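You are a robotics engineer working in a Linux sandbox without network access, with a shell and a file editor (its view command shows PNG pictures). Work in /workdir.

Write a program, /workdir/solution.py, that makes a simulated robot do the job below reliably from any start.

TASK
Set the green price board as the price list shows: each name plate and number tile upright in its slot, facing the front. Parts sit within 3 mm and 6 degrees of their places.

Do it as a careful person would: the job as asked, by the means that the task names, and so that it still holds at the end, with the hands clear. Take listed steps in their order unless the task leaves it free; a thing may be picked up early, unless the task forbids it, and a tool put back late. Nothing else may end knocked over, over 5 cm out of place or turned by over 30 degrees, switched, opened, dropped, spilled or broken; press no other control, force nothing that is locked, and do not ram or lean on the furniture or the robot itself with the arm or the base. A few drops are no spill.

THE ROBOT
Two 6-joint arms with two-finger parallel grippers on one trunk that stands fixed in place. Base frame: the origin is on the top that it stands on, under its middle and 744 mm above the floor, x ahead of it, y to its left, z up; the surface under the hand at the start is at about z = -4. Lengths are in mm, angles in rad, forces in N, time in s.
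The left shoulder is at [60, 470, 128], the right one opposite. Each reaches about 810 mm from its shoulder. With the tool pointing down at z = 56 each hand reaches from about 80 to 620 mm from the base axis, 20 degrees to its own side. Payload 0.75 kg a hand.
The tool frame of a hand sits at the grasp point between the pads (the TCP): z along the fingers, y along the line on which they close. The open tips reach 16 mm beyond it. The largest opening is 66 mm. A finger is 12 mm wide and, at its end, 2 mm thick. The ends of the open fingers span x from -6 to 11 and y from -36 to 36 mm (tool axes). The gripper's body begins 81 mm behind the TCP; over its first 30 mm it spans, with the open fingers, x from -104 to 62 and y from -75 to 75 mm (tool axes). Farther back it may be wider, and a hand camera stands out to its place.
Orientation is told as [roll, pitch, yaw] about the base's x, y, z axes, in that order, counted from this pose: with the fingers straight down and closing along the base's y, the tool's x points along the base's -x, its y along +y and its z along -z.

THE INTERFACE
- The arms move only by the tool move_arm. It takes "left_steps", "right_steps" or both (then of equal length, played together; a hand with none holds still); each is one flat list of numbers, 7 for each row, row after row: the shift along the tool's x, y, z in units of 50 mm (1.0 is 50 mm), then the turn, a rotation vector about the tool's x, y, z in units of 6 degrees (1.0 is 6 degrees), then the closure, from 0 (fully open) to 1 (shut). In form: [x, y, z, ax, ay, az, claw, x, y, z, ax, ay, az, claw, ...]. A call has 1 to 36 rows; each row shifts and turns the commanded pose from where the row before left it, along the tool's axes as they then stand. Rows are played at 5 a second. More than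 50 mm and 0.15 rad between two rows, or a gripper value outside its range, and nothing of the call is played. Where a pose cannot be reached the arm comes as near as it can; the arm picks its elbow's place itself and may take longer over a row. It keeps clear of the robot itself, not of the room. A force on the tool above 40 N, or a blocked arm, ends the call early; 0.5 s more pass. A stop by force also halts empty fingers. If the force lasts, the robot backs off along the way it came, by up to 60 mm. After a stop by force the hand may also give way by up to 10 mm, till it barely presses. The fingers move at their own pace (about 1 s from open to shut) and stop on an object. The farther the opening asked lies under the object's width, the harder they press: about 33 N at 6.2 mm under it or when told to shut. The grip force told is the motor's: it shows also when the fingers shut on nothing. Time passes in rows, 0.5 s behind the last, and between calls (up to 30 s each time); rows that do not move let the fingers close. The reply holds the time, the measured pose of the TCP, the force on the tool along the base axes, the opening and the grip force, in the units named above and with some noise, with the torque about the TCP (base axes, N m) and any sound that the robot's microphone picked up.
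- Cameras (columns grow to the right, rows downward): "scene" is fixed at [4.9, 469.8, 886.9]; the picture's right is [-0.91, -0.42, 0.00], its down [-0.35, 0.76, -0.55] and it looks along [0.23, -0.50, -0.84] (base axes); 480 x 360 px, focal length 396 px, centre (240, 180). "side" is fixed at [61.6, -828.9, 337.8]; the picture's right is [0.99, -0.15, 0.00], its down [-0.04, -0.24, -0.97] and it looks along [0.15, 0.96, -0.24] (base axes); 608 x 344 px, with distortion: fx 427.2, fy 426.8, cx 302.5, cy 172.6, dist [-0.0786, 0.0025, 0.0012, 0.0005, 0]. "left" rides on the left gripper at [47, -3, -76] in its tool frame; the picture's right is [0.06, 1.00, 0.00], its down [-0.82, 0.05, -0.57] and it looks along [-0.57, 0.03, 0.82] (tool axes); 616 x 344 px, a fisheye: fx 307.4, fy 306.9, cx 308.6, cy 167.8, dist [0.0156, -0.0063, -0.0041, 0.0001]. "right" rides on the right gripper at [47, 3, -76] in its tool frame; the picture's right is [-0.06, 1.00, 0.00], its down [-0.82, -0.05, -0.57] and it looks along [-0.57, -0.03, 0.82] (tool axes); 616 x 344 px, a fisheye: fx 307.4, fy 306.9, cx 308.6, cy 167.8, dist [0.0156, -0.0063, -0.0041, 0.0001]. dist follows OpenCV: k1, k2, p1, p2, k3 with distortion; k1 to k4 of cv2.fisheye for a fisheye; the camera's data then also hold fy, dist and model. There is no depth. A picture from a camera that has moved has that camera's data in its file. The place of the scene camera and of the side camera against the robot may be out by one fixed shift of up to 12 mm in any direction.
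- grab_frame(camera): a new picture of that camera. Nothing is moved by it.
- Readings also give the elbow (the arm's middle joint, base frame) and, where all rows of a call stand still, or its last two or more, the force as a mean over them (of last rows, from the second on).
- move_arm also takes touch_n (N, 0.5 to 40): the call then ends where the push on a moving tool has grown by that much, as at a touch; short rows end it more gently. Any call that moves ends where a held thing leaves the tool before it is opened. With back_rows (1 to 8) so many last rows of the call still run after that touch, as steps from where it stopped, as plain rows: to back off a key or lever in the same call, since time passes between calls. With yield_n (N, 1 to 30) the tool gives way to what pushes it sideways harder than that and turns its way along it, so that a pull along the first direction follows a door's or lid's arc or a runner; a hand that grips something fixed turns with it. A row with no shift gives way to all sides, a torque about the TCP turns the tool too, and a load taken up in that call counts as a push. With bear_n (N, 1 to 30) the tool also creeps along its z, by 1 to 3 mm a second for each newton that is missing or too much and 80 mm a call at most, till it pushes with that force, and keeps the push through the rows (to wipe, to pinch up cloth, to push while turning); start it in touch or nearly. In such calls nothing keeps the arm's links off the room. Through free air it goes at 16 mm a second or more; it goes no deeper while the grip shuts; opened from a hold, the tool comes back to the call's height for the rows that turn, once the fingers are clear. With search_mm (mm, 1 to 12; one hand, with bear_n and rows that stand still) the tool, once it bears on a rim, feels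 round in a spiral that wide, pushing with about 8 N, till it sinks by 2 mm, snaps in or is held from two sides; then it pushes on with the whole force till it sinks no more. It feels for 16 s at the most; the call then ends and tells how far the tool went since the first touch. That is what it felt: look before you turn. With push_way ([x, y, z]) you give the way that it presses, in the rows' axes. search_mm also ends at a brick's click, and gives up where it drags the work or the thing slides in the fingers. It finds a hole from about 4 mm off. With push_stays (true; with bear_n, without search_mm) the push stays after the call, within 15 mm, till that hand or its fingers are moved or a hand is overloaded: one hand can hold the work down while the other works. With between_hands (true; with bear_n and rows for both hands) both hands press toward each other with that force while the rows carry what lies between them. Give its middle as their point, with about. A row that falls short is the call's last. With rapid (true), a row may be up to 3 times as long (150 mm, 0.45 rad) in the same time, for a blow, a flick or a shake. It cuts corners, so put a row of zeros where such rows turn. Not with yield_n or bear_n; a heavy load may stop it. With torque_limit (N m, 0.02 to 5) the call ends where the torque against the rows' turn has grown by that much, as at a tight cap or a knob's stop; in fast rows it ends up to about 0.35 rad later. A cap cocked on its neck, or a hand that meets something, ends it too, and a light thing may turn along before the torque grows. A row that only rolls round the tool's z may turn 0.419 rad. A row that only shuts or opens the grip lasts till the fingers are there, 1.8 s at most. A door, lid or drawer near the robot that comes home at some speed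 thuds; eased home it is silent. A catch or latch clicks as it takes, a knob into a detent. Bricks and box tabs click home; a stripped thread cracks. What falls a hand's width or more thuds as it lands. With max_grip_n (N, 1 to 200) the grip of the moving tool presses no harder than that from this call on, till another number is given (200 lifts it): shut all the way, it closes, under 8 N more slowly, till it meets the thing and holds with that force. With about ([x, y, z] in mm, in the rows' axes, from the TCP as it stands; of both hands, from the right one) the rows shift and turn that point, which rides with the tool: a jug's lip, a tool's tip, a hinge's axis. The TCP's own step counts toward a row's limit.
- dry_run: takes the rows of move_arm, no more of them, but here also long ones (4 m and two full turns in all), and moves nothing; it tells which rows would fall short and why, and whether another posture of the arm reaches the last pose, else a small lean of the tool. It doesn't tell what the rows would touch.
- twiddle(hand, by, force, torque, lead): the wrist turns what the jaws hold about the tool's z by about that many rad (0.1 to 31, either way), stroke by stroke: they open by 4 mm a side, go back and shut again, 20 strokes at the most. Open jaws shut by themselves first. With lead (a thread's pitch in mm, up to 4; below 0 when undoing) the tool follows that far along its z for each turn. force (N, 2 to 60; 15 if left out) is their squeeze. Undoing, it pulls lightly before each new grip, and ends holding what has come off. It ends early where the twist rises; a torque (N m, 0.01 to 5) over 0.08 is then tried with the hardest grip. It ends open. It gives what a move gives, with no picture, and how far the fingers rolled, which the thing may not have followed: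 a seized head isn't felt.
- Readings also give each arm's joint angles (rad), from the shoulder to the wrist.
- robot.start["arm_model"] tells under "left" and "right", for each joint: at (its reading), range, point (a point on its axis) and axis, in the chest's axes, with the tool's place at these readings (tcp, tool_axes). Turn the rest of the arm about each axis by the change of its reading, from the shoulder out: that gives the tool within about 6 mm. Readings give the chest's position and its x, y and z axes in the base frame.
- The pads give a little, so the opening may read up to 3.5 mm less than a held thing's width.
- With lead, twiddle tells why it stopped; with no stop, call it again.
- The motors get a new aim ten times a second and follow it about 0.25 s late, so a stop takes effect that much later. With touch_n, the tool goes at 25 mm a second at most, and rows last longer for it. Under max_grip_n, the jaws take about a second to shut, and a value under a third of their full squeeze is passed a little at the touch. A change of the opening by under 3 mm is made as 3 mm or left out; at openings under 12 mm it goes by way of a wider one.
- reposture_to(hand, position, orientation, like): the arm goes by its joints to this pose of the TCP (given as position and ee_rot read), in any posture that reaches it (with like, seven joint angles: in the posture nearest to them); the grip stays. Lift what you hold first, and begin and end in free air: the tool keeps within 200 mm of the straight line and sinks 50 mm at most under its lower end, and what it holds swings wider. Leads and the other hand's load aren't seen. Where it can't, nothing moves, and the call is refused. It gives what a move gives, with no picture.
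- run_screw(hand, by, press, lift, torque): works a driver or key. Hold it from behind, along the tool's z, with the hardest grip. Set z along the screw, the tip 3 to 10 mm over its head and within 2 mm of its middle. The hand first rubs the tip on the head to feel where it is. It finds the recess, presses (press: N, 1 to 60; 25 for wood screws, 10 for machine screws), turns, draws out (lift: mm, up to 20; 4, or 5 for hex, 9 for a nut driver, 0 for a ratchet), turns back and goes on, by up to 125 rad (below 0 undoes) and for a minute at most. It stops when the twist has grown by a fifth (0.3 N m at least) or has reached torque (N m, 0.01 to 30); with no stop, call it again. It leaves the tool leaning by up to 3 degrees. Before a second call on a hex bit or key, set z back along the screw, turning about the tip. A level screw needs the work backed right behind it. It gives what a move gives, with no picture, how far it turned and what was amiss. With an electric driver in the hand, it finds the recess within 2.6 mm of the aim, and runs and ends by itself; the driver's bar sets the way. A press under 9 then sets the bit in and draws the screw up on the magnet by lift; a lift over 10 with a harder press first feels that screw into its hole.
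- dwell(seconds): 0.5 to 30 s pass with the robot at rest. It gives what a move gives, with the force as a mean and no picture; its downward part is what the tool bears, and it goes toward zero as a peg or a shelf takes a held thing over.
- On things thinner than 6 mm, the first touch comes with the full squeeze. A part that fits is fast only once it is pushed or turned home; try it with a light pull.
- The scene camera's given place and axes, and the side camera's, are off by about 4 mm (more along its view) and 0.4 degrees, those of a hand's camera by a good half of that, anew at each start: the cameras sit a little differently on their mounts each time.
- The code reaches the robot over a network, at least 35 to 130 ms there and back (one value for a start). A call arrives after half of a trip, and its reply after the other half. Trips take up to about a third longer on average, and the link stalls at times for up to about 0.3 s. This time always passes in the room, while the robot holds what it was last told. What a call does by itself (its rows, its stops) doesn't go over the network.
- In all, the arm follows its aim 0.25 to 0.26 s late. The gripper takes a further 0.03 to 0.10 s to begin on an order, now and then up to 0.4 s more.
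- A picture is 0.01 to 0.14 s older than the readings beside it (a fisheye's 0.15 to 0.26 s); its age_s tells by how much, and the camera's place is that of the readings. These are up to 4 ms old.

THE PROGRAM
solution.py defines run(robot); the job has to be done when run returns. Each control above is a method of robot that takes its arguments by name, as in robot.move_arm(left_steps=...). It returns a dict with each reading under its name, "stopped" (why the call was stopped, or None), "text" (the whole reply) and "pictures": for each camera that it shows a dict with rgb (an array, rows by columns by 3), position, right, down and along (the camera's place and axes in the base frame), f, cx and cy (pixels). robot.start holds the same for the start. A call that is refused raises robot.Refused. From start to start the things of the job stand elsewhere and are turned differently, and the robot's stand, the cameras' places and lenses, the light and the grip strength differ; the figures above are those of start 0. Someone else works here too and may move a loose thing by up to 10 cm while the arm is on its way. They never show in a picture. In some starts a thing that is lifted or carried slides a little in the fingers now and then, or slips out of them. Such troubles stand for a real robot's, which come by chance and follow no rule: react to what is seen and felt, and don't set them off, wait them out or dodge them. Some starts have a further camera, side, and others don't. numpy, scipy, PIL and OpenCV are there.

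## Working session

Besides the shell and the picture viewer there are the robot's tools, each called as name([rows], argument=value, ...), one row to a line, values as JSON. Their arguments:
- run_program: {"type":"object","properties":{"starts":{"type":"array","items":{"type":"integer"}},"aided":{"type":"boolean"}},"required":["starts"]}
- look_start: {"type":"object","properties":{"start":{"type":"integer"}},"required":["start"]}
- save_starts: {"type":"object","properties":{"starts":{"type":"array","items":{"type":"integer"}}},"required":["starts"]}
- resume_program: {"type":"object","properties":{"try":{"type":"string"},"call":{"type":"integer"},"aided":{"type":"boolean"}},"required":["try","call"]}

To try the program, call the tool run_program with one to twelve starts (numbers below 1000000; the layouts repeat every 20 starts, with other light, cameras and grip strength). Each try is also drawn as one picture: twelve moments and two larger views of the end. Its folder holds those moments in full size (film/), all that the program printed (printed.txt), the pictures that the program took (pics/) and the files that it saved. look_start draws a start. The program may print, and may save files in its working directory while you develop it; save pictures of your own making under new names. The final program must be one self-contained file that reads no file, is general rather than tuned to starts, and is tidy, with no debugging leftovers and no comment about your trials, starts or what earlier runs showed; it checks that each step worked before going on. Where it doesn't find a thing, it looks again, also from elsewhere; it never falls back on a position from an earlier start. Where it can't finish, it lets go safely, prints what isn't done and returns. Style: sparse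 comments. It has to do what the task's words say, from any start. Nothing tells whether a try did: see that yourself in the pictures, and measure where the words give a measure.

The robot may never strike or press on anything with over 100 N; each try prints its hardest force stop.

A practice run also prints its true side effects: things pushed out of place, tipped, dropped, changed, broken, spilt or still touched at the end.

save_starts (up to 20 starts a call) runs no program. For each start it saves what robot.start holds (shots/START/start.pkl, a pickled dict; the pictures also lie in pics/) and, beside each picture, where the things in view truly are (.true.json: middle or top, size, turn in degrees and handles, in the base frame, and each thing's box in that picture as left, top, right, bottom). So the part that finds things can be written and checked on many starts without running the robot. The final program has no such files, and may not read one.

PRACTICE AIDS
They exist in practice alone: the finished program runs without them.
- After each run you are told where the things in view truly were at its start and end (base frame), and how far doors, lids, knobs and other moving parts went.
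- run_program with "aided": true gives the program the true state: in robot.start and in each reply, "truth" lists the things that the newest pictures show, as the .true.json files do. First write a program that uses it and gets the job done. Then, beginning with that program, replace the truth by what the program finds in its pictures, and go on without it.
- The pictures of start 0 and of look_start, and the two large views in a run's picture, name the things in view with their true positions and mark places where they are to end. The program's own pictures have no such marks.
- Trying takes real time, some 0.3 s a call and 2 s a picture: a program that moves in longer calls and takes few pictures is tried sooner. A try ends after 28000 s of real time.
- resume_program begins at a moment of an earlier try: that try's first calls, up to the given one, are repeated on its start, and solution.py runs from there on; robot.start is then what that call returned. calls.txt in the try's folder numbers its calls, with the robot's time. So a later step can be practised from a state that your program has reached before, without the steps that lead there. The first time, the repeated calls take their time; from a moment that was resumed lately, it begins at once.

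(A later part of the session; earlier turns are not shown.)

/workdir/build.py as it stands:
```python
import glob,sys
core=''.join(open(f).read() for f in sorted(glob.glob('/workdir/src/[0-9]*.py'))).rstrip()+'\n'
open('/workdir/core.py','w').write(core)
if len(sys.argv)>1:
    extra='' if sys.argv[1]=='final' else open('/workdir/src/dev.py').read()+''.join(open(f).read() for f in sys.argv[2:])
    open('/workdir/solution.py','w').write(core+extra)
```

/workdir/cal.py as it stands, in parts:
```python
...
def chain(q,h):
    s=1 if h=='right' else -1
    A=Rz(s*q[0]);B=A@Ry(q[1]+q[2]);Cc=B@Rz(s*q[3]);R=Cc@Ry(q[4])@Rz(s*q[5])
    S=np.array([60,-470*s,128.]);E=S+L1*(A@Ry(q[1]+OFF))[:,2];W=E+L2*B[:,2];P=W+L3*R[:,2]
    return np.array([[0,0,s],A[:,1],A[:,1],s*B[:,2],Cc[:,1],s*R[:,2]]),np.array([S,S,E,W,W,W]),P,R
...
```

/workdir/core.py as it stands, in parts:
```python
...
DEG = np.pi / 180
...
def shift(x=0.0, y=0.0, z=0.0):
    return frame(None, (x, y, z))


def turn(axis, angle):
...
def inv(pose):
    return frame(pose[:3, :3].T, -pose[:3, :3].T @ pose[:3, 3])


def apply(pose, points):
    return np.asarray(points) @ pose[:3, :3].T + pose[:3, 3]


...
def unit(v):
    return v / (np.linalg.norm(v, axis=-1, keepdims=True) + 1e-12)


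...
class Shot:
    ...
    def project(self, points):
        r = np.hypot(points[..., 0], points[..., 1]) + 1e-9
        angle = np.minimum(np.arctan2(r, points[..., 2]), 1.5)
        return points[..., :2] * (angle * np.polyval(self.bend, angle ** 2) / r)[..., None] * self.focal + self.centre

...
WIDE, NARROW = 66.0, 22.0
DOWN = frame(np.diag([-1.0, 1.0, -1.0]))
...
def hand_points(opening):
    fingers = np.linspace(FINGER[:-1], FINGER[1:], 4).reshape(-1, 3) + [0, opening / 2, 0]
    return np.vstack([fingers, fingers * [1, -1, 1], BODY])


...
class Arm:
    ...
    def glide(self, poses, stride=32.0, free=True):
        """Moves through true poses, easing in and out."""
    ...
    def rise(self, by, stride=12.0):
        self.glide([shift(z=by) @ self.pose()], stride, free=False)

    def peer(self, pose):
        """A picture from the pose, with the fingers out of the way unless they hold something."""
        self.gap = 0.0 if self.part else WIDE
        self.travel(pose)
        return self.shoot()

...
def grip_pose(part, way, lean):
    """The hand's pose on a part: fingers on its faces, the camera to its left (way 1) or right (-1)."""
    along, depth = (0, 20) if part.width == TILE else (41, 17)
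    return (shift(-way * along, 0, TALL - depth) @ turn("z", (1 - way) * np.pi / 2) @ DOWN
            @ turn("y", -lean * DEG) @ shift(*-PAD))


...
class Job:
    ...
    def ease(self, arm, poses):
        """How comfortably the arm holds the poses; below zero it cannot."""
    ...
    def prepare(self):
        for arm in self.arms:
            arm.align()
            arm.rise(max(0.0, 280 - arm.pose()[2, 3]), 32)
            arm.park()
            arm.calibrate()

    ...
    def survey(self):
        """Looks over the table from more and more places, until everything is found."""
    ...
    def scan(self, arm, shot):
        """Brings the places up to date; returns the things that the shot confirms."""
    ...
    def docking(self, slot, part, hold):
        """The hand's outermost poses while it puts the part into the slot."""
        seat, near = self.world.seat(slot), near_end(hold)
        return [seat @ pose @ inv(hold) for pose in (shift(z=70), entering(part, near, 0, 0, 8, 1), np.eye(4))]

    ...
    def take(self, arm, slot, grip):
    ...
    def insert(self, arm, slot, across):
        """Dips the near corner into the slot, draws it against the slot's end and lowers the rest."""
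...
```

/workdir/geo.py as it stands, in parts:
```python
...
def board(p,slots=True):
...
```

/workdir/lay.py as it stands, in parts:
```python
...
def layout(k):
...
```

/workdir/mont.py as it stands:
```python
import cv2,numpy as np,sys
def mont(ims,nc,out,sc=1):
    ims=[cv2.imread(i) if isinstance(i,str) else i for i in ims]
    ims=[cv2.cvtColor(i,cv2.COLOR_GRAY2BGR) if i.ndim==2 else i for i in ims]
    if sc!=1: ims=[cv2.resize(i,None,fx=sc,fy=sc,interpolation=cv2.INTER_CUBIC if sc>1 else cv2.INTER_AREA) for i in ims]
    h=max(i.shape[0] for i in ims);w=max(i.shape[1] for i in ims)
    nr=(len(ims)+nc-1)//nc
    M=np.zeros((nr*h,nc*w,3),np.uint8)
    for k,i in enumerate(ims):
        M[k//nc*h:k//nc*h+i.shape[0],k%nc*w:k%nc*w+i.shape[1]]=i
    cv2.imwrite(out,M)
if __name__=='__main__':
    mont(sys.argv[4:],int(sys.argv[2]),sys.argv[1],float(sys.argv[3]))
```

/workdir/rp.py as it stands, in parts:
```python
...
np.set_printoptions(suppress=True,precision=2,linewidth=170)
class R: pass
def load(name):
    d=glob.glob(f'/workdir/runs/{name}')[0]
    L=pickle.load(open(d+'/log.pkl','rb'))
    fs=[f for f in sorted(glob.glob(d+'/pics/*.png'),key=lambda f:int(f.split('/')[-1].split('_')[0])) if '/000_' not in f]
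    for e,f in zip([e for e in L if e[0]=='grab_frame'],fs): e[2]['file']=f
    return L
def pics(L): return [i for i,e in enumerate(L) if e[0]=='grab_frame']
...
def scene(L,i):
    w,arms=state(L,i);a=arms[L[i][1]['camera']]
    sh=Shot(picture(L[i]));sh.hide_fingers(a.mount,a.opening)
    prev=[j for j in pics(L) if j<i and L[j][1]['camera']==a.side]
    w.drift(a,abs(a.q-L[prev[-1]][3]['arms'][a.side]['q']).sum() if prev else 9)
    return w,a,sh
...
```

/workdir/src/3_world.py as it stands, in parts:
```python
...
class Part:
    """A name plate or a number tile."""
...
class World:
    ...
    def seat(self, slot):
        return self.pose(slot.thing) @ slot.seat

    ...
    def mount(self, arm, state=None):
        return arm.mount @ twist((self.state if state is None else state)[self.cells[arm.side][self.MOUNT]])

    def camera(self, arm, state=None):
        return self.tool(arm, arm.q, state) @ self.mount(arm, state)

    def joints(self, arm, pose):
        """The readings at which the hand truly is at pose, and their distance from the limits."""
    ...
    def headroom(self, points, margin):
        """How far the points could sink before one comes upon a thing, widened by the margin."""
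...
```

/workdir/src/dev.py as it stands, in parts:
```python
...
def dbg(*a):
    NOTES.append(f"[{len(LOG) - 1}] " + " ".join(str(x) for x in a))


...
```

run_program(starts=[100,101,102,111])

```text
start 100: the program ran to its end; ended at 521 s after 328 calls; force stops 0; side effects: none; picture: runs/017_start100/film.png
truly, at the start (base frame, mm): price board middle [312.0, 19.0, 54.0], turned -99.0 degrees; kiwi name plate middle [369.0, 284.0, 57.0], turned -96.0 degrees; number zero tile middle [247.0, -206.0, 27.0], turned -106.0 degrees; number seven tile middle [323.0, -275.0, 47.0], turned -106.0 degrees; number five tile middle [266.0, -307.0, 37.0], turned -106.0 degrees; avocado name plate middle [232.0, 298.0, 27.0], turned -96.0 degrees; number one tile middle [222.0, -294.0, 27.0], turned -106.0 degrees; number four tile middle [279.0, -262.0, 37.0], turned -106.0 degrees; number eight tile middle [311.0, -319.0, 47.0], turned -106.0 degrees; lime name plate middle [278.0, 293.0, 37.0], turned -96.0 degrees; number zero tile middle [234.0, -250.0, 27.0], turned -106.0 degrees; number five tile middle [254.0, -351.0, 37.0], turned -106.0 degrees; number nine tile middle [298.0, -363.0, 47.0], turned -106.0 degrees; number six tile middle [335.0, -230.0, 47.0], turned -106.0 degrees; number three tile middle [291.0, -218.0, 37.0], turned -106.0 degrees; price list middle [525.0, 81.0, 126.0], turned -96.0 degrees
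truly, at the end (base frame, mm): price board middle [312.0, 19.0, 54.0], turned -99.0 degrees; kiwi name plate middle [276.0, 112.0, 32.0], turned -99.0 degrees; number zero tile middle [259.0, -3.0, 32.0], turned -99.0 degrees; number seven tile middle [250.0, -58.0, 32.0], turned -99.0 degrees; number five tile middle [349.0, -74.0, 96.0], turned -99.0 degrees; avocado name plate middle [326.0, 104.0, 64.0], turned -99.0 degrees; number one tile middle [308.0, -11.0, 64.0], turned -99.0 degrees; number four tile middle [299.0, -66.0, 64.0], turned -99.0 degrees; number eight tile middle [293.0, -107.0, 64.0], turned -99.0 degrees; lime name plate middle [375.0, 97.0, 96.0], turned -99.0 degrees; number zero tile middle [357.0, -18.0, 96.0], turned -99.0 degrees; number five tile middle [243.0, -100.0, 32.0], turned -99.0 degrees; number nine tile middle [342.0, -115.0, 96.0], turned -99.0 degrees; number two tile middle [210.0, -339.0, 27.0], turned -106.0 degrees; lemon name plate middle [323.0, 288.0, 47.0], turned -96.0 degrees; plate holder middle [300.0, 291.0, 18.0], turned -96.0 degrees
The price board is set.

start 101: the program ran to its end; ended at 658 s after 371 calls; force stops 0; side effects: none; picture: runs/017_start101/film.png
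truly, at the start (base frame, mm): price board middle [268.0, 47.0, 55.0], turned -109.0 degrees; kiwi name plate middle [379.0, 380.0, 58.0], turned -78.0 degrees; number zero tile middle [93.0, -187.0, 28.0], turned -84.0 degrees; number seven tile middle [190.0, -222.0, 48.0], turned -84.0 degrees; number five tile middle [149.0, -273.0, 38.0], turned -84.0 degrees; avocado name plate middle [244.0, 351.0, 28.0], turned -78.0 degrees; number one tile middle [103.0, -278.0, 28.0], turned -84.0 degrees; number four tile middle [144.0, -228.0, 38.0], turned -84.0 degrees; number eight tile middle [195.0, -268.0, 48.0], turned -84.0 degrees; lime name plate middle [289.0, 360.0, 38.0], turned -78.0 degrees; number zero tile middle [98.0, -233.0, 28.0], turned -84.0 degrees; number five tile middle [154.0, -319.0, 38.0], turned -84.0 degrees; number nine tile middle [200.0, -314.0, 48.0], turned -84.0 degrees; price list middle [512.0, -39.0, 128.0], turned -95.0 degrees; number six tile middle [184.0, -177.0, 48.0], turned -84.0 degrees; number three tile middle [139.0, -182.0, 38.0], turned -84.0 degrees
truly, at the end (base frame, mm): price board middle [268.0, 47.0, 55.0], turned -109.0 degrees; kiwi name plate middle [248.0, 145.0, 33.0], turned -109.0 degrees; number zero tile middle [211.0, 34.0, 33.0], turned -109.0 degrees; number seven tile middle [194.0, -19.0, 33.0], turned -108.0 degrees; number five tile middle [180.0, -59.0, 33.0], turned -109.0 degrees; avocado name plate middle [296.0, 128.0, 65.0], turned -109.0 degrees; number one tile middle [259.0, 19.0, 65.0], turned -109.0 degrees; number four tile middle [241.0, -35.0, 65.0], turned -109.0 degrees; number eight tile middle [228.0, -75.0, 65.0], turned -108.0 degrees; lime name plate middle [343.0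, 113.0, 97.0], turned -109.0 degrees; number zero tile middle [307.0, 2.0, 97.0], turned -109.0 degrees; number five tile middle [288.0, -51.0, 97.0], turned -109.0 degrees; number nine tile middle [275.0, -91.0, 97.0], turned -109.0 degrees; lemon name plate middle [334.0, 370.0, 48.0], turned -78.0 degrees; plate holder middle [312.0, 365.0, 19.0], turned -78.0 degrees; number two tile middle [109.0, -324.0, 28.0], turned -83.0 degrees
The price board is set.

start 102: the program ran to its end; ended at 3096 s after 1720 calls; force stops 0; side effects: none; picture: runs/017_start102/film.png
truly, at the start (base frame, mm): price board middle [306.0, 15.0, 56.0], turned -105.0 degrees; kiwi name plate middle [492.0, 333.0, 59.0], turned -94.0 degrees; number zero tile middle [327.0, -208.0, 29.0], turned -102.0 degrees; number seven tile middle [408.0, -273.0, 49.0], turned -102.0 degrees; number five tile middle [353.0, -308.0, 39.0], turned -102.0 degrees; avocado name plate middle [354.0, 342.0, 29.0], turned -94.0 degrees; number one tile middle [308.0, -298.0, 29.0], turned -102.0 degrees; number four tile middle [363.0, -263.0, 39.0], turned -102.0 degrees; number eight tile middle [398.0, -318.0, 49.0], turned -102.0 degrees; lime name plate middle [400.0, 339.0, 39.0], turned -94.0 degrees; number zero tile middle [318.0, -253.0, 29.0], turned -102.0 degrees; number five tile middle [343.0, -353.0, 39.0], turned -102.0 degrees; number nine tile middle [388.0, -363.0, 49.0], turned -102.0 degrees; number six tile middle [417.0, -228.0, 49.0], turned -102.0 degrees; tile holder middle [358.0, -286.0, 15.0], turned -102.0 degrees; number two tile middle [298.0, -343.0, 29.0], turned -102.0 degrees
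truly, at the end (base frame, mm): price board middle [306.0, 15.0, 56.0], turned -106.0 degrees; kiwi name plate middle [281.0, 112.0, 34.0], turned -105.0 degrees; number zero tile middle [241.0, -61.0, 25.0], turned -15.0 degrees; number seven tile middle [398.0, -318.0, 49.0], turned -104.0 degrees; number five tile middle [331.0, -80.0, 98.0], turned -105.0 degrees; avocado name plate middle [329.0, 99.0, 66.0], turned -105.0 degrees; number one tile middle [298.0, -13.0, 66.0], turned -106.0 degrees; number four tile middle [283.0, -68.0, 66.0], turned -106.0 degrees; number eight tile middle [272.0, -108.0, 66.0], turned -106.0 degrees; lime name plate middle [377.0, 85.0, 98.0], turned -105.0 degrees; number zero tile middle [346.0, -27.0, 98.0], turned -106.0 degrees; number five tile middle [281.0, -458.0, 13.0], turned 179.0 degrees; number nine tile middle [320.0, -121.0, 98.0], turned -106.0 degrees; number two tile middle [299.0, -343.0, 29.0], turned -102.0 degrees; lemon name plate middle [446.0, 336.0, 49.0], turned -94.0 degrees; plate holder middle [423.0, 338.0, 20.0], turned -94.0 degrees
Not done: bottom line, digit 1
Not done: bottom line, digit 2
Not done: bottom line, digit 3
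Last trouble: it does not enter its slot

start 111: the program ran to its end; ended at 711 s after 412 calls; force stops 0; side effects: none; picture: runs/017_start111/film.png
truly, at the start (base frame, mm): price board middle [345.0, 79.0, 58.0], turned -53.0 degrees; kiwi name plate middle [368.0, 374.0, 61.0], turned -97.0 degrees; number zero tile middle [262.0, -196.0, 31.0], turned -71.0 degrees; number seven tile middle [364.0, -210.0, 51.0], turned -71.0 degrees; number five tile middle [336.0, -268.0, 41.0], turned -71.0 degrees; avocado name plate middle [231.0, 391.0, 31.0], turned -97.0 degrees; number one tile middle [292.0, -283.0, 31.0], turned -71.0 degrees; number four tile middle [320.0, -225.0, 41.0], turned -71.0 degrees; number eight tile middle [379.0, -253.0, 51.0], turned -71.0 degrees; lime name plate middle [276.0, 385.0, 41.0], turned -97.0 degrees; number zero tile middle [277.0, -240.0, 31.0], turned -71.0 degrees; number five tile middle [351.0, -312.0, 41.0], turned -71.0 degrees; number nine tile middle [394.0, -296.0, 51.0], turned -71.0 degrees; number six tile middle [349.0, -166.0, 51.0], turned -71.0 degrees; number three tile middle [305.0, -181.0, 41.0], turned -71.0 degrees; tile holder middle [328.0, -246.0, 17.0], turned -71.0 degrees
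truly, at the end (base frame, mm): price board middle [345.0, 79.0, 58.0], turned -53.0 degrees; kiwi name plate middle [253.0, 117.0, 36.0], turned -53.0 degrees; number zero tile middle [403.0, 85.0, 100.0], turned -52.0 degrees; number seven tile middle [358.0, -20.0, 36.0], turned -53.0 degrees; number five tile middle [383.0, -53.0, 36.0], turned -53.0 degrees; avocado name plate middle [293.0, 147.0, 68.0], turned -53.0 degrees; number one tile middle [363.0, 55.0, 68.0], turned -52.0 degrees; number four tile middle [397.0, 10.0, 68.0], turned -52.0 degrees; number eight tile middle [423.0, -24.0, 68.0], turned -53.0 degrees; lime name plate middle [332.0, 177.0, 100.0], turned -53.0 degrees; number zero tile middle [323.0, 25.0, 36.0], turned -53.0 degrees; number five tile middle [437.0, 41.0, 100.0], turned -53.0 degrees; number nine tile middle [463.0, 8.0, 100.0], turned -53.0 degrees; lemon name plate middle [322.0, 380.0, 51.0], turned -97.0 degrees; plate holder middle [299.0, 383.0, 22.0], turned -97.0 degrees; number two tile middle [306.0, -326.0, 31.0], turned -71.0 degrees
The price board is set.
```

View /workdir/runs/017_start102/film.png

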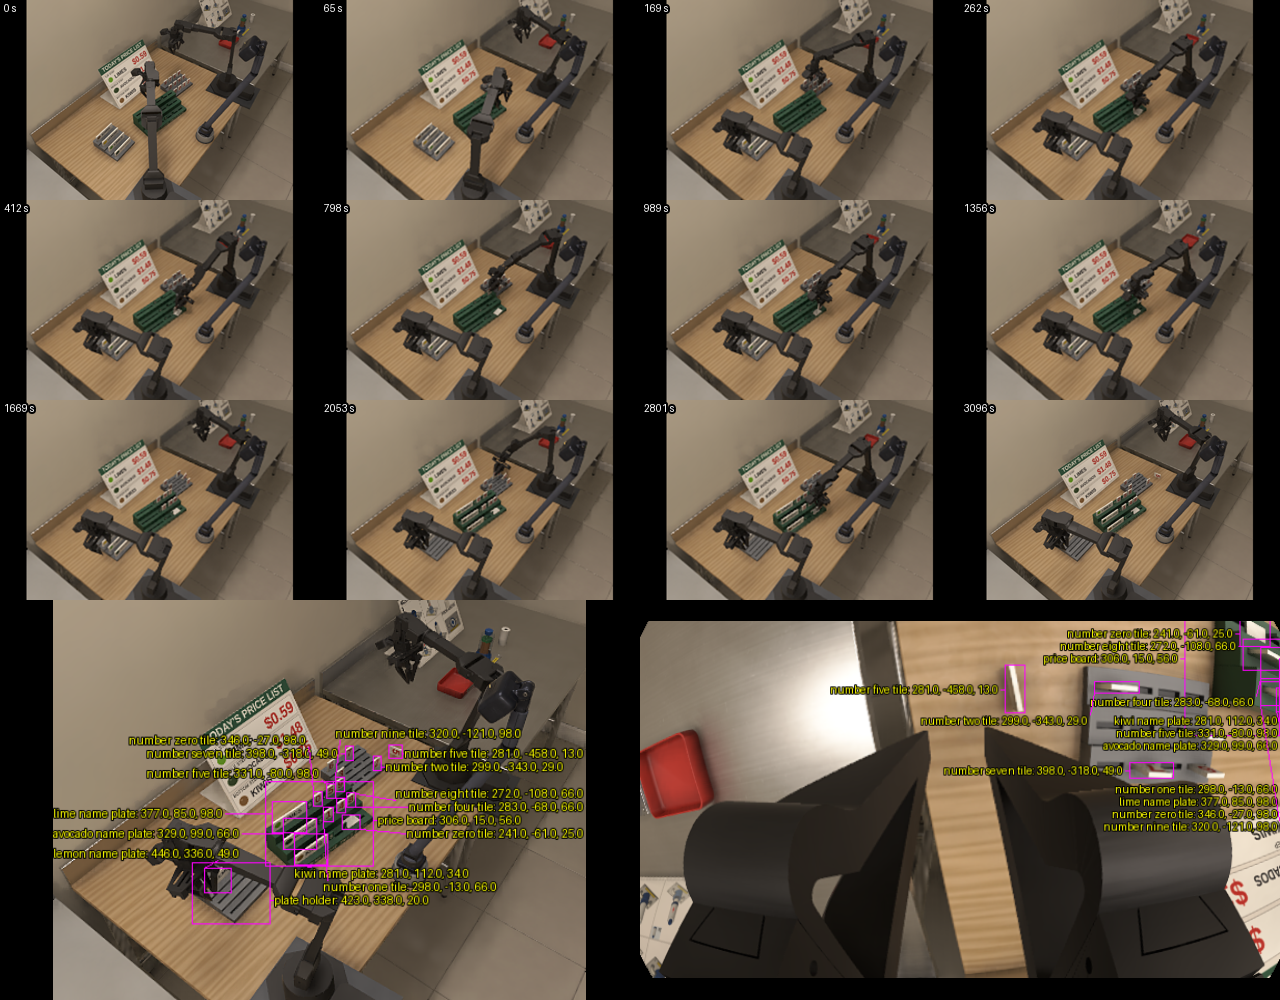

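```bash
cd /workdir; sed -n 1,100p runs/017_start102/calls.txt | cut -c1-150 | tail -62; ls runs/017_start102/pics | head -50 | tr '\n' ' '
```

```text
39 95.5 s move_arm
40 95.5 s grab_frame
41 99.3 s move_arm
42 99.4 s grab_frame
43 103.2 s move_arm
44 103.3 s grab_frame
45 106.5 s move_arm
46 106.6 s grab_frame
47 113.2 s move_arm
48 116.6 s move_arm
49 116.7 s grab_frame
50 121.0 s move_arm
51 121.0 s grab_frame
52 125.1 s move_arm
53 125.3 s grab_frame
54 128.6 s move_arm
55 128.8 s grab_frame
56 130.1 s dry_run
57 133.9 s move_arm
58 134.0 s grab_frame
59 134.9 s dry_run
60 137.5 s move_arm
61 137.6 s grab_frame
62 144.0 s move_arm
63 144.1 s dry_run
64 147.7 s move_arm
65 147.8 s grab_frame
66 148.3 s dry_run
67 150.7 s move_arm
68 150.8 s grab_frame
69 155.1 s move_arm
70 155.2 s dry_run
71 159.2 s move_arm
72 159.3 s grab_frame
73 160.1 s dry_run
74 163.1 s move_arm
75 163.2 s grab_frame
76 164.3 s dry_run
77 168.7 s move_arm
78 168.8 s grab_frame
79 171.1 s move_arm
80 171.2 s grab_frame
81 173.5 s move_arm
82 174.4 s move_arm
83 175.8 s move_arm
84 177.8 s move_arm
85 182.5 s move_arm
86 182.7 s dry_run
87 187.1 s move_arm
88 187.2 s grab_frame
89 189.7 s move_arm
90 189.7 s grab_frame
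91 191.9 s move_arm
92 192.8 s move_arm
93 193.9 s move_arm
94 195.3 s move_arm
95 197.3 s move_arm
96 202.6 s move_arm
97 202.6 s grab_frame
98 204.2 s move_arm
99 204.3 s grab_frame
100 206.9 s move_arm
000_left.json 000_left.png 000_right.json 000_right.png 000_scene.json 000_scene.png 000_side.json 000_side.png 006_left.json 006_left.png 008_left.json 008_left.png 014_right.json 014_right.png 017_right.json 017_right.png 019_left.json 019_left.png 022_left.json 022_left.png 026_right.json 026_right.png 029_right.json 029_right.png 033_left.json 033_left.png 036_left.json 036_left.png 038_left.json 038_left.png 042_right.json 042_right.png 045_right.json 045_right.png 047_right.json 047_right.png 051_left.json 051_left.png 054_left.json 054_left.png 056_left.json 056_left.png 059_left.json 059_left.png 063_right.json 063_right.png 066_right.json 066_right.png 068_right.json 068_right.png 
```

```bash
cd /workdir && cat > /tmp/a.py <<'EOF'
import sys;sys.path.insert(0,'/workdir')
from lay import *
job=layout(0);print(job.arms[0].chain.limits.T, job.arms[0].chain.__dict__)
for k in range(20):
    job=layout(k);w=job.world;o=[]
    for arm in job.arms:
        s=''
        for slot in w.board.slots+w.board.rests:
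            p=Part(slot.width)
            e=max(job.ease(arm,job.docking(slot,p,inv(grip_pose(p,way,lean)))) for way in(1,-1) for lean in range(-36,37,6))
            s+=('#' if e>0.05 else '+' if e>0 else '.')+(' ' if job.slots.index(slot) in(3,7,11) else '')
        o.append(s)
    print(k,' | '.join(o))
EOF
python3 /tmp/a.py
```

```text
Traceback (most recent call last):
  File "/tmp/a.py", line 3, in <module>
    job=layout(0);print(job.arms[0].chain.limits.T, job.arms[0].chain.__dict__)
  File "/workdir/lay.py", line 6, in layout
    r=R();r.start=pickle.load(open(f'shots/{k}/start.pkl','rb'));job=Job(r);w=job.world;tr={}
                                                                     ~~~^^^
  File "/workdir/core.py", line 1097, in __init__
    self.world, self.faults = World(), (Trouble, robot.Refused)
                                                 ^^^^^^^^^^^^^
AttributeError: 'R' object has no attribute 'Refused'
```

```bash
cd /workdir && sed -i 's/^class R: pass/class R: Refused=KeyError/' rp.py && python3 /tmp/a.py
```

```text
[[-3.05 -1.82  0.32 -3.05  0.12 -3.05]
 [ 3.05  1.22  3.11  3.05  2.2   3.05]] {'sign': np.float64(-1.0), 'shoulder': array([ 60.2, 470.1, 128. ]), 'upper': np.float64(305.83737508682617), 'fore': np.float64(300.07687348411235), 'hand': np.float64(199.8304531346511), 'crank': np.float64(0.19587296962041345), 'limits': array([[-3.05,  3.05],
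       [-1.82,  1.22],
       [ 0.32,  3.11],
       [-3.05,  3.05],
       [ 0.12,  2.2 ],
       [-3.05,  3.05]])}
0 #### #### #### ###### | #### #### #### +#+#.#
1 #### #### #### ###### | #### #### #### .#.#.#
2 #### #### #### ###### | #### #### #### +#+###
3 #### #### #### ###### | #### #### #### ##.#.#
4 #### #### #### ###### | #### #### #### .#.#.#
5 #### #### ###+ ###### | #### #### #### ##+###
6 ###. ##+. ##.. ###### | #### #### .### .#.#.+
7 #### #### #### ###### | #### #### #### .#.#.#
8 #### #### ###. ###### | #### #### #### ######
9 #### #### #### ###### | #### #### #### .#.#.#
10 #### #### #### ###### | #### #### #### .#.#.#
11 #### #### #### ###### | #### .### .... .#....
12 #### #### #### ###### | #### .### .### .#....
13 #### #### #### ###### | #### #### #### .#.#.#
14 #### #### #### ###### | #### #### #### ##+###
15 #### #### #### ###### | ##.. ##.. ###. ######
16 #### #### #### ###### | #### #### #### .#.+.#
17 #### #### #### ###### | #### #### #### ##.#.#
18 #### #### #### ###### | #### +### .### .#....
19 #### #### ###. ###### | #### #### #### .#.#.#
```

```bash
cd /workdir && cat > src/x5.py <<'EOF'


def circuit(job, arm, spot):
    found = []
    for yaw in range(0, 360, 15):
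        hand = turn("z", yaw * DEG) @ turn("y", 12 * DEG) @ DOWN
        poses = (shift(*spot) @ hand @ shift(*(far * unit(np.array([1, 0, -1])) - arm.mount[:3, 3])) for far in range(220, 420, 20))
        pose = next((p for p in poses if job.world.headroom(apply(p, hand_points(WIDE)), 25) > 60), None)
        if pose is not None and job.ease(arm, [pose]) > 0.1:
            found.append((job.world.joints(arm, pose)[0][5], pose))
    found.sort(key=lambda e: e[0])
    return [found[int(k)][1] for k in np.linspace(0.1, 0.9, 4) * len(found)] if found else []


def drop(job, source, target, share):
    stop, plan = job.plan(source, target)
    arm = plan.arm
    job.take(arm, source, plan.grip)
    route = arm.route(job.world.seat(stop) @ shift(z=70) @ inv(arm.hold))
    if share < 0.15:
        arm.rise(10 + 300 * share)
    else:
        arm.glide(route[:1 + int((share - 0.15) / 0.8 * len(route))])
    part, spot = arm.part, apply(arm.pose() @ arm.hold, (0, 0, 26))
    arm.part, arm.gap = None, 20.0
    arm.glide([shift(*RNG.normal(0, 12, 2), 10) @ arm.pose()])
    return arm, part, spot


def dev_main(job):
    global RNG
    RNG = np.random.default_rng(int(abs(job.arms[0].reading[:3, 3].sum()) * 1000))
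    job.prepare()
    job.survey()
    for k in range(4):
        stock = [s for s in (job.world.plates if k % 2 else job.world.tiles).slots if s.part]
        source = stock[RNG.integers(len(stock))]
        goals = [s for s in job.world.board.slots if s.width == source.width]
        try:
            job.survey()
            arm, part, spot = drop(job, source, goals[RNG.integers(len(goals))], RNG.uniform(0, 0.45) if k < 2 else RNG.uniform(0.45, 1))
            spot[2] = 30
            dbg("DROP", part.width, spot)
            for pose in circuit(job, arm, spot):
                job.scan(arm, arm.peer(pose))
            dbg("SEEN")
        except Trouble as t:
            print(t)
EOF
python3 build.py dev src/x5.py
```

```text
(no output)
```

run_program(starts=[40,41,43,44,46,48], aided=true)

```text
start 40: the program ran to its end; ended at 303 s after 124 calls; force stops 0; side effects: none; picture: runs/018_start40/film.png
truly, at the start (base frame, mm): price board middle [312.0, 19.0, 54.0], turned -99.0 degrees; kiwi name plate middle [369.0, 284.0, 57.0], turned -96.0 degrees; number zero tile middle [247.0, -206.0, 27.0], turned -106.0 degrees; number seven tile middle [323.0, -275.0, 47.0], turned -106.0 degrees; number five tile middle [266.0, -307.0, 37.0], turned -106.0 degrees; avocado name plate middle [232.0, 298.0, 27.0], turned -96.0 degrees; number one tile middle [222.0, -294.0, 27.0], turned -106.0 degrees; number four tile middle [279.0, -262.0, 37.0], turned -106.0 degrees; number eight tile middle [311.0, -319.0, 47.0], turned -106.0 degrees; lime name plate middle [278.0, 293.0, 37.0], turned -96.0 degrees; number zero tile middle [234.0, -250.0, 27.0], turned -106.0 degrees; number five tile middle [254.0, -351.0, 37.0], turned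 -106.0 degrees; number nine tile middle [298.0, -363.0, 47.0], turned -106.0 degrees; price list middle [525.0, 81.0, 127.0], turned -96.0 degrees; lemon name plate middle [323.0, 288.0, 47.0], turned -96.0 degrees; number six tile middle [335.0, -230.0, 47.0], turned -106.0 degrees
truly, at the end (base frame, mm): price board middle [312.0, 19.0, 54.0], turned -99.0 degrees; kiwi name plate middle [369.0, 284.0, 57.0], turned -96.0 degrees; number zero tile middle [247.0, -206.0, 27.0], turned -106.0 degrees; number seven tile middle [323.0, -275.0, 47.0], turned -106.0 degrees; number five tile middle [266.0, -307.0, 37.0], turned -106.0 degrees; avocado name plate middle [220.0, 292.0, 15.0], turned -102.0 degrees; number one tile middle [222.0, -294.0, 27.0], turned -106.0 degrees; number four tile middle [279.0, -262.0, 37.0], turned -106.0 degrees; number eight tile middle [307.0, -298.0, 58.0], turned -106.0 degrees; lime name plate middle [281.0, 293.0, 37.0], turned -96.0 degrees; number zero tile middle [234.0, -250.0, 27.0], turned -106.0 degrees; number five tile middle [254.0, -351.0, 37.0], turned -106.0 degrees; number nine tile middle [298.0, -363.0, 47.0], turned -106.0 degrees; lemon name plate middle [323.0, 288.0, 47.0], turned -96.0 degrees; plate holder middle [300.0, 291.0, 18.0], turned -96.0 degrees; price list middle [525.0, 81.0, 127.0], turned -96.0 degrees
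no longer there: plate holder
calls 125 cpu 45

start 41: the program ran to its end; ended at 327 s after 133 calls; force stops 0; side effects: none; picture: runs/018_start41/film.png
truly, at the start (base frame, mm): price board middle [268.0, 47.0, 53.0], turned -109.0 degrees; kiwi name plate middle [379.0, 380.0, 56.0], turned -78.0 degrees; number zero tile middle [93.0, -187.0, 26.0], turned -84.0 degrees; number seven tile middle [190.0, -222.0, 46.0], turned -84.0 degrees; number five tile middle [149.0, -273.0, 36.0], turned -84.0 degrees; avocado name plate middle [244.0, 351.0, 26.0], turned -78.0 degrees; number one tile middle [103.0, -278.0, 26.0], turned -84.0 degrees; number four tile middle [144.0, -228.0, 36.0], turned -84.0 degrees; number eight tile middle [195.0, -268.0, 46.0], turned -84.0 degrees; lime name plate middle [289.0, 360.0, 36.0], turned -78.0 degrees; number zero tile middle [98.0, -233.0, 26.0], turned -84.0 degrees; number five tile middle [154.0, -319.0, 36.0], turned -84.0 degrees; number nine tile middle [200.0, -314.0, 46.0], turned -84.0 degrees; price list middle [512.0, -39.0, 126.0], turned -95.0 degrees; number six tile middle [184.0, -177.0, 46.0], turned -84.0 degrees; tile holder middle [147.0, -250.0, 12.0], turned -84.0 degrees
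truly, at the end (base frame, mm): price board middle [268.0, 47.0, 53.0], turned -109.0 degrees; kiwi name plate middle [379.0, 380.0, 56.0], turned -78.0 degrees; number zero tile middle [93.0, -187.0, 26.0], turned -83.0 degrees; number seven tile middle [190.0, -222.0, 46.0], turned -85.0 degrees; number five tile middle [151.0, -231.0, 45.0], turned -84.0 degrees; avocado name plate middle [340.0, 125.0, 109.0], turned -106.0 degrees; number one tile middle [272.0, -220.0, -4.0], turned -30.0 degrees; number four tile middle [141.0, -228.0, 36.0], turned -84.0 degrees; number eight tile middle [195.0, -269.0, 46.0], turned -83.0 degrees; lime name plate middle [289.0, 360.0, 36.0], turned -78.0 degrees; number zero tile middle [98.0, -233.0, 26.0], turned -83.0 degrees; number five tile middle [154.0, -319.0, 36.0], turned -83.0 degrees; number nine tile middle [200.0, -314.0, 46.0], turned -83.0 degrees; price list middle [512.0, -39.0, 126.0], turned -95.0 degrees; number six tile middle [184.0, -177.0, 46.0], turned -83.0 degrees; number three tile middle [139.0, -182.0, 36.0], turned -83.0 degrees
calls 134 cpu 28

start 43: the program ran to its end; ended at 234 s after 103 calls; force stops 0; side effects: none; picture: runs/018_start43/film.png
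truly, at the start (base frame, mm): price board middle [261.0, 46.0, 60.0], turned -87.0 degrees; kiwi name plate middle [302.0, 318.0, 63.0], turned -113.0 degrees; number zero tile middle [327.0, -186.0, 33.0], turned -101.0 degrees; number seven tile middle [408.0, -248.0, 53.0], turned -101.0 degrees; number five tile middle [354.0, -285.0, 43.0], turned -101.0 degrees; avocado name plate middle [176.0, 372.0, 33.0], turned -113.0 degrees; number one tile middle [309.0, -276.0, 33.0], turned -101.0 degrees; number four tile middle [363.0, -240.0, 43.0], turned -101.0 degrees; number eight tile middle [399.0, -294.0, 53.0], turned -101.0 degrees; lime name plate middle [218.0, 354.0, 43.0], turned -113.0 degrees; number zero tile middle [318.0, -231.0, 33.0], turned -101.0 degrees; number five tile middle [345.0, -330.0, 43.0], turned -101.0 degrees; number nine tile middle [390.0, -339.0, 53.0], turned -101.0 degrees; number three tile middle [372.0, -194.0, 43.0], turned -101.0 degrees; number six tile middle [417.0, -203.0, 53.0], turned -101.0 degrees; tile holder middle [358.0, -262.0, 19.0], turned -101.0 degrees
truly, at the end (base frame, mm): price board middle [261.0, 46.0, 60.0], turned -87.0 degrees; kiwi name plate middle [299.0, 319.0, 63.0], turned -113.0 degrees; number zero tile middle [327.0, -186.0, 33.0], turned -101.0 degrees; number seven tile middle [408.0, -248.0, 53.0], turned -101.0 degrees; number five tile middle [354.0, -285.0, 43.0], turned -101.0 degrees; avocado name plate middle [176.0, 372.0, 33.0], turned -114.0 degrees; number one tile middle [309.0, -276.0, 33.0], turned -101.0 degrees; number four tile middle [363.0, -240.0, 43.0], turned -101.0 degrees; number eight tile middle [399.0, -294.0, 53.0], turned -101.0 degrees; lime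 name plate middle [159.0, 265.0, 22.0], turned -116.0 degrees; number zero tile middle [315.0, -230.0, 33.0], turned -101.0 degrees; number five tile middle [345.0, -330.0, 43.0], turned -101.0 degrees; number nine tile middle [390.0, -339.0, 53.0], turned -101.0 degrees; number two tile middle [280.0, 22.0, 75.0], turned -17.0 degrees; plate holder middle [239.0, 345.0, 24.0], turned -113.0 degrees; price list middle [527.0, 115.0, 132.0], turned -92.0 degrees
calls 104 cpu 20

start 44: the program ran to its end; ended at 234 s after 99 calls; force stops 0; side effects: none; picture: runs/018_start44/film.png
truly, at the start (base frame, mm): price board middle [280.0, 62.0, 51.0], turned -75.0 degrees; kiwi name plate middle [368.0, 355.0, 54.0], turned -114.0 degrees; number zero tile middle [301.0, -168.0, 24.0], turned -104.0 degrees; number seven tile middle [380.0, -235.0, 44.0], turned -104.0 degrees; number five tile middle [324.0, -268.0, 34.0], turned -104.0 degrees; avocado name plate middle [242.0, 411.0, 24.0], turned -114.0 degrees; number one tile middle [279.0, -258.0, 24.0], turned -104.0 degrees; number four tile middle [335.0, -224.0, 34.0], turned -104.0 degrees; number eight tile middle [369.0, -279.0, 44.0], turned -104.0 degrees; lime name plate middle [284.0, 393.0, 34.0], turned -114.0 degrees; number zero tile middle [290.0, -213.0, 24.0], turned -104.0 degrees; number five tile middle [313.0, -313.0, 34.0], turned -104.0 degrees; number nine tile middle [358.0, -324.0, 44.0], turned -104.0 degrees; price list middle [538.0, 88.0, 124.0], turned -96.0 degrees; number three tile middle [346.0, -179.0, 34.0], turned -104.0 degrees; number six tile middle [390.0, -190.0, 44.0], turned -104.0 degrees
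truly, at the end (base frame, mm): price board middle [280.0, 62.0, 51.0], turned -75.0 degrees; kiwi name plate middle [306.0, 158.0, 93.0], turned -75.0 degrees; number zero tile middle [301.0, -168.0, 24.0], turned -104.0 degrees; number seven tile middle [380.0, -235.0, 44.0], turned -104.0 degrees; number five tile middle [321.0, -268.0, 34.0], turned -104.0 degrees; avocado name plate middle [248.0, 415.0, 30.0], turned -115.0 degrees; number one tile middle [279.0, -258.0, 24.0], turned -104.0 degrees; number four tile middle [332.0, -223.0, 34.0], turned -104.0 degrees; number eight tile middle [369.0, -279.0, 44.0], turned -104.0 degrees; lime name plate middle [284.0, 393.0, 34.0], turned -114.0 degrees; number zero tile middle [290.0, -213.0, 24.0], turned -104.0 degrees; number five tile middle [313.0, -313.0, 34.0], turned -104.0 degrees; number nine tile middle [338.0, -248.0, 43.0], turned -104.0 degrees; number three tile middle [392.0, -124.0, -6.0], turned 96.0 degrees; price list middle [538.0, 88.0, 124.0], turned -96.0 degrees; number six tile middle [390.0, -190.0, 44.0], turned -104.0 degrees
calls 100 cpu 18

start 46: the program ran to its end; ended at 232 s after 103 calls; force stops 0; side effects: none; picture: runs/018_start46/film.png
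truly, at the start (base frame, mm): price board middle [401.0, 8.0, 53.0], turned -88.0 degrees; kiwi name plate middle [327.0, 356.0, 56.0], turned -49.0 degrees; number zero tile middle [304.0, -276.0, 26.0], turned -71.0 degrees; number seven tile middle [406.0, -289.0, 46.0], turned -71.0 degrees; number five tile middle [378.0, -348.0, 36.0], turned -71.0 degrees; avocado name plate middle [222.0, 267.0, 26.0], turned -49.0 degrees; number one tile middle [335.0, -363.0, 26.0], turned -71.0 degrees; number four tile middle [363.0, -305.0, 36.0], turned -71.0 degrees; number eight tile middle [421.0, -333.0, 46.0], turned -71.0 degrees; lime name plate middle [257.0, 297.0, 36.0], turned -49.0 degrees; number zero tile middle [319.0, -320.0, 26.0], turned -71.0 degrees; number five tile middle [393.0, -391.0, 36.0], turned -71.0 degrees; number nine tile middle [437.0, -376.0, 46.0], turned -71.0 degrees; number three tile middle [348.0, -261.0, 36.0], turned -71.0 degrees; number six tile middle [391.0, -246.0, 46.0], turned -71.0 degrees; tile holder middle [370.0, -326.0, 12.0], turned -71.0 degrees
truly, at the end (base frame, mm): price board middle [401.0, 8.0, 53.0], turned -88.0 degrees; kiwi name plate middle [283.0, 147.0, -4.0], turned -113.0 degrees; number zero tile middle [304.0, -276.0, 26.0], turned -71.0 degrees; number seven tile middle [409.0, -288.0, 46.0], turned -71.0 degrees; number five tile middle [378.0, -348.0, 36.0], turned -71.0 degrees; avocado name plate middle [220.0, 269.0, 31.0], turned -50.0 degrees; number one tile middle [335.0, -363.0, 26.0], turned -71.0 degrees; number four tile middle [378.0, -274.0, 38.0], turned -72.0 degrees; number eight tile middle [421.0, -333.0, 46.0], turned -71.0 degrees; lime name plate middle [257.0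, 297.0, 36.0], turned -49.0 degrees; number zero tile middle [319.0, -320.0, 26.0], turned -71.0 degrees; number five tile middle [393.0, -391.0, 36.0], turned -71.0 degrees; number nine tile middle [437.0, -376.0, 46.0], turned -71.0 degrees; lemon name plate middle [292.0, 327.0, 46.0], turned -49.0 degrees; plate holder middle [274.0, 312.0, 17.0], turned -49.0 degrees; price list middle [598.0, 151.0, 125.0], turned -82.0 degrees
calls 104 cpu 19

start 48: the program ran to its end; ended at 303 s after 130 calls; force stops 0; side effects: none; picture: runs/018_start48/film.png
truly, at the start (base frame, mm): price board middle [307.0, -20.0, 55.0], turned -90.0 degrees; kiwi name plate middle [278.0, 243.0, 58.0], turned -93.0 degrees; number zero tile middle [295.0, -275.0, 28.0], turned -115.0 degrees; number seven tile middle [359.0, -355.0, 48.0], turned -115.0 degrees; number five tile middle [298.0, -377.0, 38.0], turned -115.0 degrees; avocado name plate middle [140.0, 250.0, 28.0], turned -93.0 degrees; number one tile middle [256.0, -358.0, 28.0], turned -115.0 degrees; number four tile middle [317.0, -336.0, 38.0], turned -115.0 degrees; number eight tile middle [339.0, -397.0, 48.0], turned -115.0 degrees; lime name plate middle [186.0, 248.0, 38.0], turned -93.0 degrees; number zero tile middle [275.0, -316.0, 28.0], turned -115.0 degrees; number five tile middle [278.0, -419.0, 38.0], turned -115.0 degrees; number nine tile middle [320.0, -439.0, 48.0], turned -115.0 degrees; number six tile middle [378.0, -313.0, 48.0], turned -115.0 degrees; number two tile middle [237.0, -400.0, 28.0], turned -115.0 degrees; tile holder middle [307.0, -357.0, 14.0], turned -115.0 degrees
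truly, at the end (base frame, mm): price board middle [307.0, -20.0, 55.0], turned -90.0 degrees; kiwi name plate middle [278.0, 243.0, 58.0], turned -93.0 degrees; number zero tile middle [295.0, -275.0, 28.0], turned -115.0 degrees; number seven tile middle [359.0, -355.0, 48.0], turned -115.0 degrees; number five tile middle [298.0, -377.0, 38.0], turned -115.0 degrees; avocado name plate middle [140.0, 250.0, 28.0], turned -93.0 degrees; number one tile middle [256.0, -358.0, 28.0], turned -115.0 degrees; number four tile middle [312.0, -321.0, 26.0], turned 38.0 degrees; number eight tile middle [339.0, -397.0, 48.0], turned -115.0 degrees; lime name plate middle [195.0, 241.0, 49.0], turned -93.0 degrees; number zero tile middle [275.0, -316.0, 28.0], turned -115.0 degrees; number five tile middle [278.0, -419.0, 38.0], turned -115.0 degrees; number nine tile middle [255.0, -107.0, 42.0], turned -92.0 degrees; lemon name plate middle [287.0, 126.0, 79.0], turned -88.0 degrees; plate holder middle [209.0, 247.0, 19.0], turned -93.0 degrees; number two tile middle [236.0, -400.0, 28.0], turned -115.0 degrees
calls 131 cpu 27
```

```bash
cd /workdir && cat > dr.py <<'EOF'
from rp import *
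import re
def drops(run):
    L=load(run);out=[];a=None
    for l in open(f'runs/{run}/notes.txt'):
        m=re.match(r'\[(\d+)\] DROP (\S+) \[(.*)\]',l)
        if m: a=int(m[1]),float(m[2]),np.array(m[3].split(),float)
        m=re.match(r'\[(\d+)\] SEEN',l)
        if m and a:
            ii=[i for i in pics(L) if a[0]<i<=int(m[1])]
            first={}
            for e in L[:a[0]-8]:
                for t in e[2].get('truth') or []: first[(t['name'],tuple(np.round(np.array(t['centre'])/3)))]=t
            new=[t for i in ii for t in L[i][2]['truth'] if t['name'].endswith(' tile' if a[1]<50 else 'name plate') and min([np.linalg.norm(np.array(t['centre'])-f['centre']) for f in first.values() if f['name']==t['name']],default=99)>3.5]
            out.append((run,L,ii,a[1],a[2],new[-1] if new else None));a=None
    return out
RUNS=[f.split('/')[-1] for f in sorted(glob.glob('runs/018_*'))]
if __name__=='__main__':
    ims=[]
    for run in RUNS:
        for run,L,ii,wd,spot,t in drops(run):
            print(run,ii,wd,spot,t and {k:t[k] for k in t if k not in('box','foot_top_z','handles')})
            for i in ii:
                w,a,sh=scene(L,i);c=np.array(t['centre']) if t else spot
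                u=sh.project(apply(inv(w.camera(a)),c))
                ims.append(cv2.getRectSubPix(sh.rgb[...,::-1].astype(np.uint8),(200,170),tuple(map(float,u))))
    mont(ims[:48],8,'v/m.png');mont(ims[48:],8,'v/m2.png')
EOF
python3 dr.py
```

```text
018_start40 [35, 37, 39, 41] 34.0 [ 307.1 -292.9   30. ] {'name': 'number eight tile', 'centre': [307.0, -298.0, 58.0], 'size': [34.0, 6.0, 52.0], 'yaw': -106.0, 'tilt': 0}
018_start40 [55, 57, 59, 61] 130.0 [226.6 300.3  30. ] {'name': 'avocado name plate', 'centre': [220.0, 292.0, 15.0], 'size': [130.0, 6.0, 52.0], 'yaw': -102.0, 'tilt': 90}
018_start40 [114, 116, 118, 120] 34.0 [ 315.7 -134.6   30. ] {'name': 'number two tile', 'centre': [317.0, -134.0, 110.0], 'size': [34.0, 6.0, 52.0], 'yaw': -101.0, 'tilt': 0}
018_start41 [68, 70, 72, 74] 34.0 [ 159.3 -236.7   30. ] {'name': 'number five tile', 'centre': [151.0, -231.0, 45.0], 'size': [34.0, 6.0, 52.0], 'yaw': -84.0, 'tilt': 25}
018_start41 [87, 89, 91, 93] 130.0 [335.9 368.4  30. ] None
018_start41 [107, 109, 111, 113] 34.0 [ 242.8 -125.5   30. ] {'name': 'number one tile', 'centre': [272.0, -220.0, -4.0], 'size': [34.0, 6.0, 52.0], 'yaw': -30.0, 'tilt': 90}
018_start41 [127, 129, 131, 133] 130.0 [339.4 123.5  30. ] {'name': 'avocado name plate', 'centre': [340.0, 125.0, 109.0], 'size': [130.0, 6.0, 52.0], 'yaw': -106.0, 'tilt': 0}
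018_start43 [36, 38, 40, 42] 34.0 [ 320.7 -231.7   30. ] None
018_start43 [55, 57, 59, 61] 130.0 [212.9 284.3  30. ] {'name': 'lime name plate', 'centre': [159.0, 265.0, 22.0], 'size': [130.0, 6.0, 52.0], 'yaw': -116.0, 'tilt': 90}
018_start43 [75, 77, 79, 81] 34.0 [270.6 -38.8  30. ] {'name': 'number two tile', 'centre': [280.0, 22.0, 75.0], 'size': [34.0, 6.0, 52.0], 'yaw': -174.0, 'tilt': 90}
018_start43 [97, 99, 101, 103] 130.0 [289.4 216.9  30. ] {'name': 'lemon name plate', 'centre': [401.0, 361.0, 3.0], 'size': [130.0, 6.0, 52.0], 'yaw': 62.0, 'tilt': 90}
018_start44 [35, 37, 39, 41] 34.0 [ 358.8 -256.7   30. ] {'name': 'number nine tile', 'centre': [338.0, -248.0, 43.0], 'size': [34.0, 6.0, 52.0], 'yaw': -104.0, 'tilt': 28}
018_start44 [54, 56, 59, 61] 130.0 [245.4 412.1  30. ] {'name': 'avocado name plate', 'centre': [248.0, 415.0, 30.0], 'size': [130.0, 6.0, 52.0], 'yaw': -115.0, 'tilt': 10}
018_start44 [74, 76, 78, 80] 34.0 [350.  -83.4  30. ] {'name': 'number three tile', 'centre': [392.0, -124.0, -6.0], 'size': [34.0, 6.0, 52.0], 'yaw': 96.0, 'tilt': 90}
018_start44 [93, 95, 97, 99] 130.0 [309.3 156.9  30. ] {'name': 'kiwi name plate', 'centre': [306.0, 158.0, 93.0], 'size': [130.0, 6.0, 52.0], 'yaw': -75.0, 'tilt': 0}
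018_start46 [37, 39, 41, 43] 34.0 [ 363.  -277.4   30. ] {'name': 'number four tile', 'centre': [378.0, -274.0, 38.0], 'size': [34.0, 6.0, 52.0], 'yaw': -72.0, 'tilt': 53}
018_start46 [58, 60, 62, 64] 130.0 [221.6 267.6  30. ] {'name': 'avocado name plate', 'centre': [220.0, 269.0, 31.0], 'size': [130.0, 6.0, 52.0], 'yaw': -50.0, 'tilt': 5}
018_start46 [78, 80, 82, 84] 34.0 [ 352.6 -212.4   30. ] {'name': 'number two tile', 'centre': [348.0, -189.0, -4.0], 'size': [34.0, 6.0, 52.0], 'yaw': -144.0, 'tilt': 90}
018_start46 [97, 99, 101, 103] 130.0 [343.7 164.8  30. ] {'name': 'kiwi name plate', 'centre': [283.0, 147.0, -4.0], 'size': [130.0, 6.0, 52.0], 'yaw': -113.0, 'tilt': 90}
018_start48 [67, 69, 71, 73] 34.0 [ 318.5 -335.9   30. ] {'name': 'number three tile', 'centre': [340.0, -295.0, 38.0], 'size': [34.0, 6.0, 52.0], 'yaw': -115.0, 'tilt': 9}
018_start48 [86, 88, 90, 92] 130.0 [194.6 241.6  30. ] {'name': 'lime name plate', 'centre': [195.0, 241.0, 49.0], 'size': [130.0, 6.0, 52.0], 'yaw': -93.0, 'tilt': 0}
018_start48 [105, 107, 109, 111] 34.0 [ 259.3 -106.8   30. ] {'name': 'number nine tile', 'centre': [255.0, -107.0, 42.0], 'size': [34.0, 6.0, 52.0], 'yaw': -92.0, 'tilt': 24}
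018_start48 [124, 126, 128, 130] 130.0 [285.8 120.2  30. ] {'name': 'lemon name plate', 'centre': [287.0, 126.0, 79.0], 'size': [130.0, 6.0, 52.0], 'yaw': -88.0, 'tilt': 0}
```

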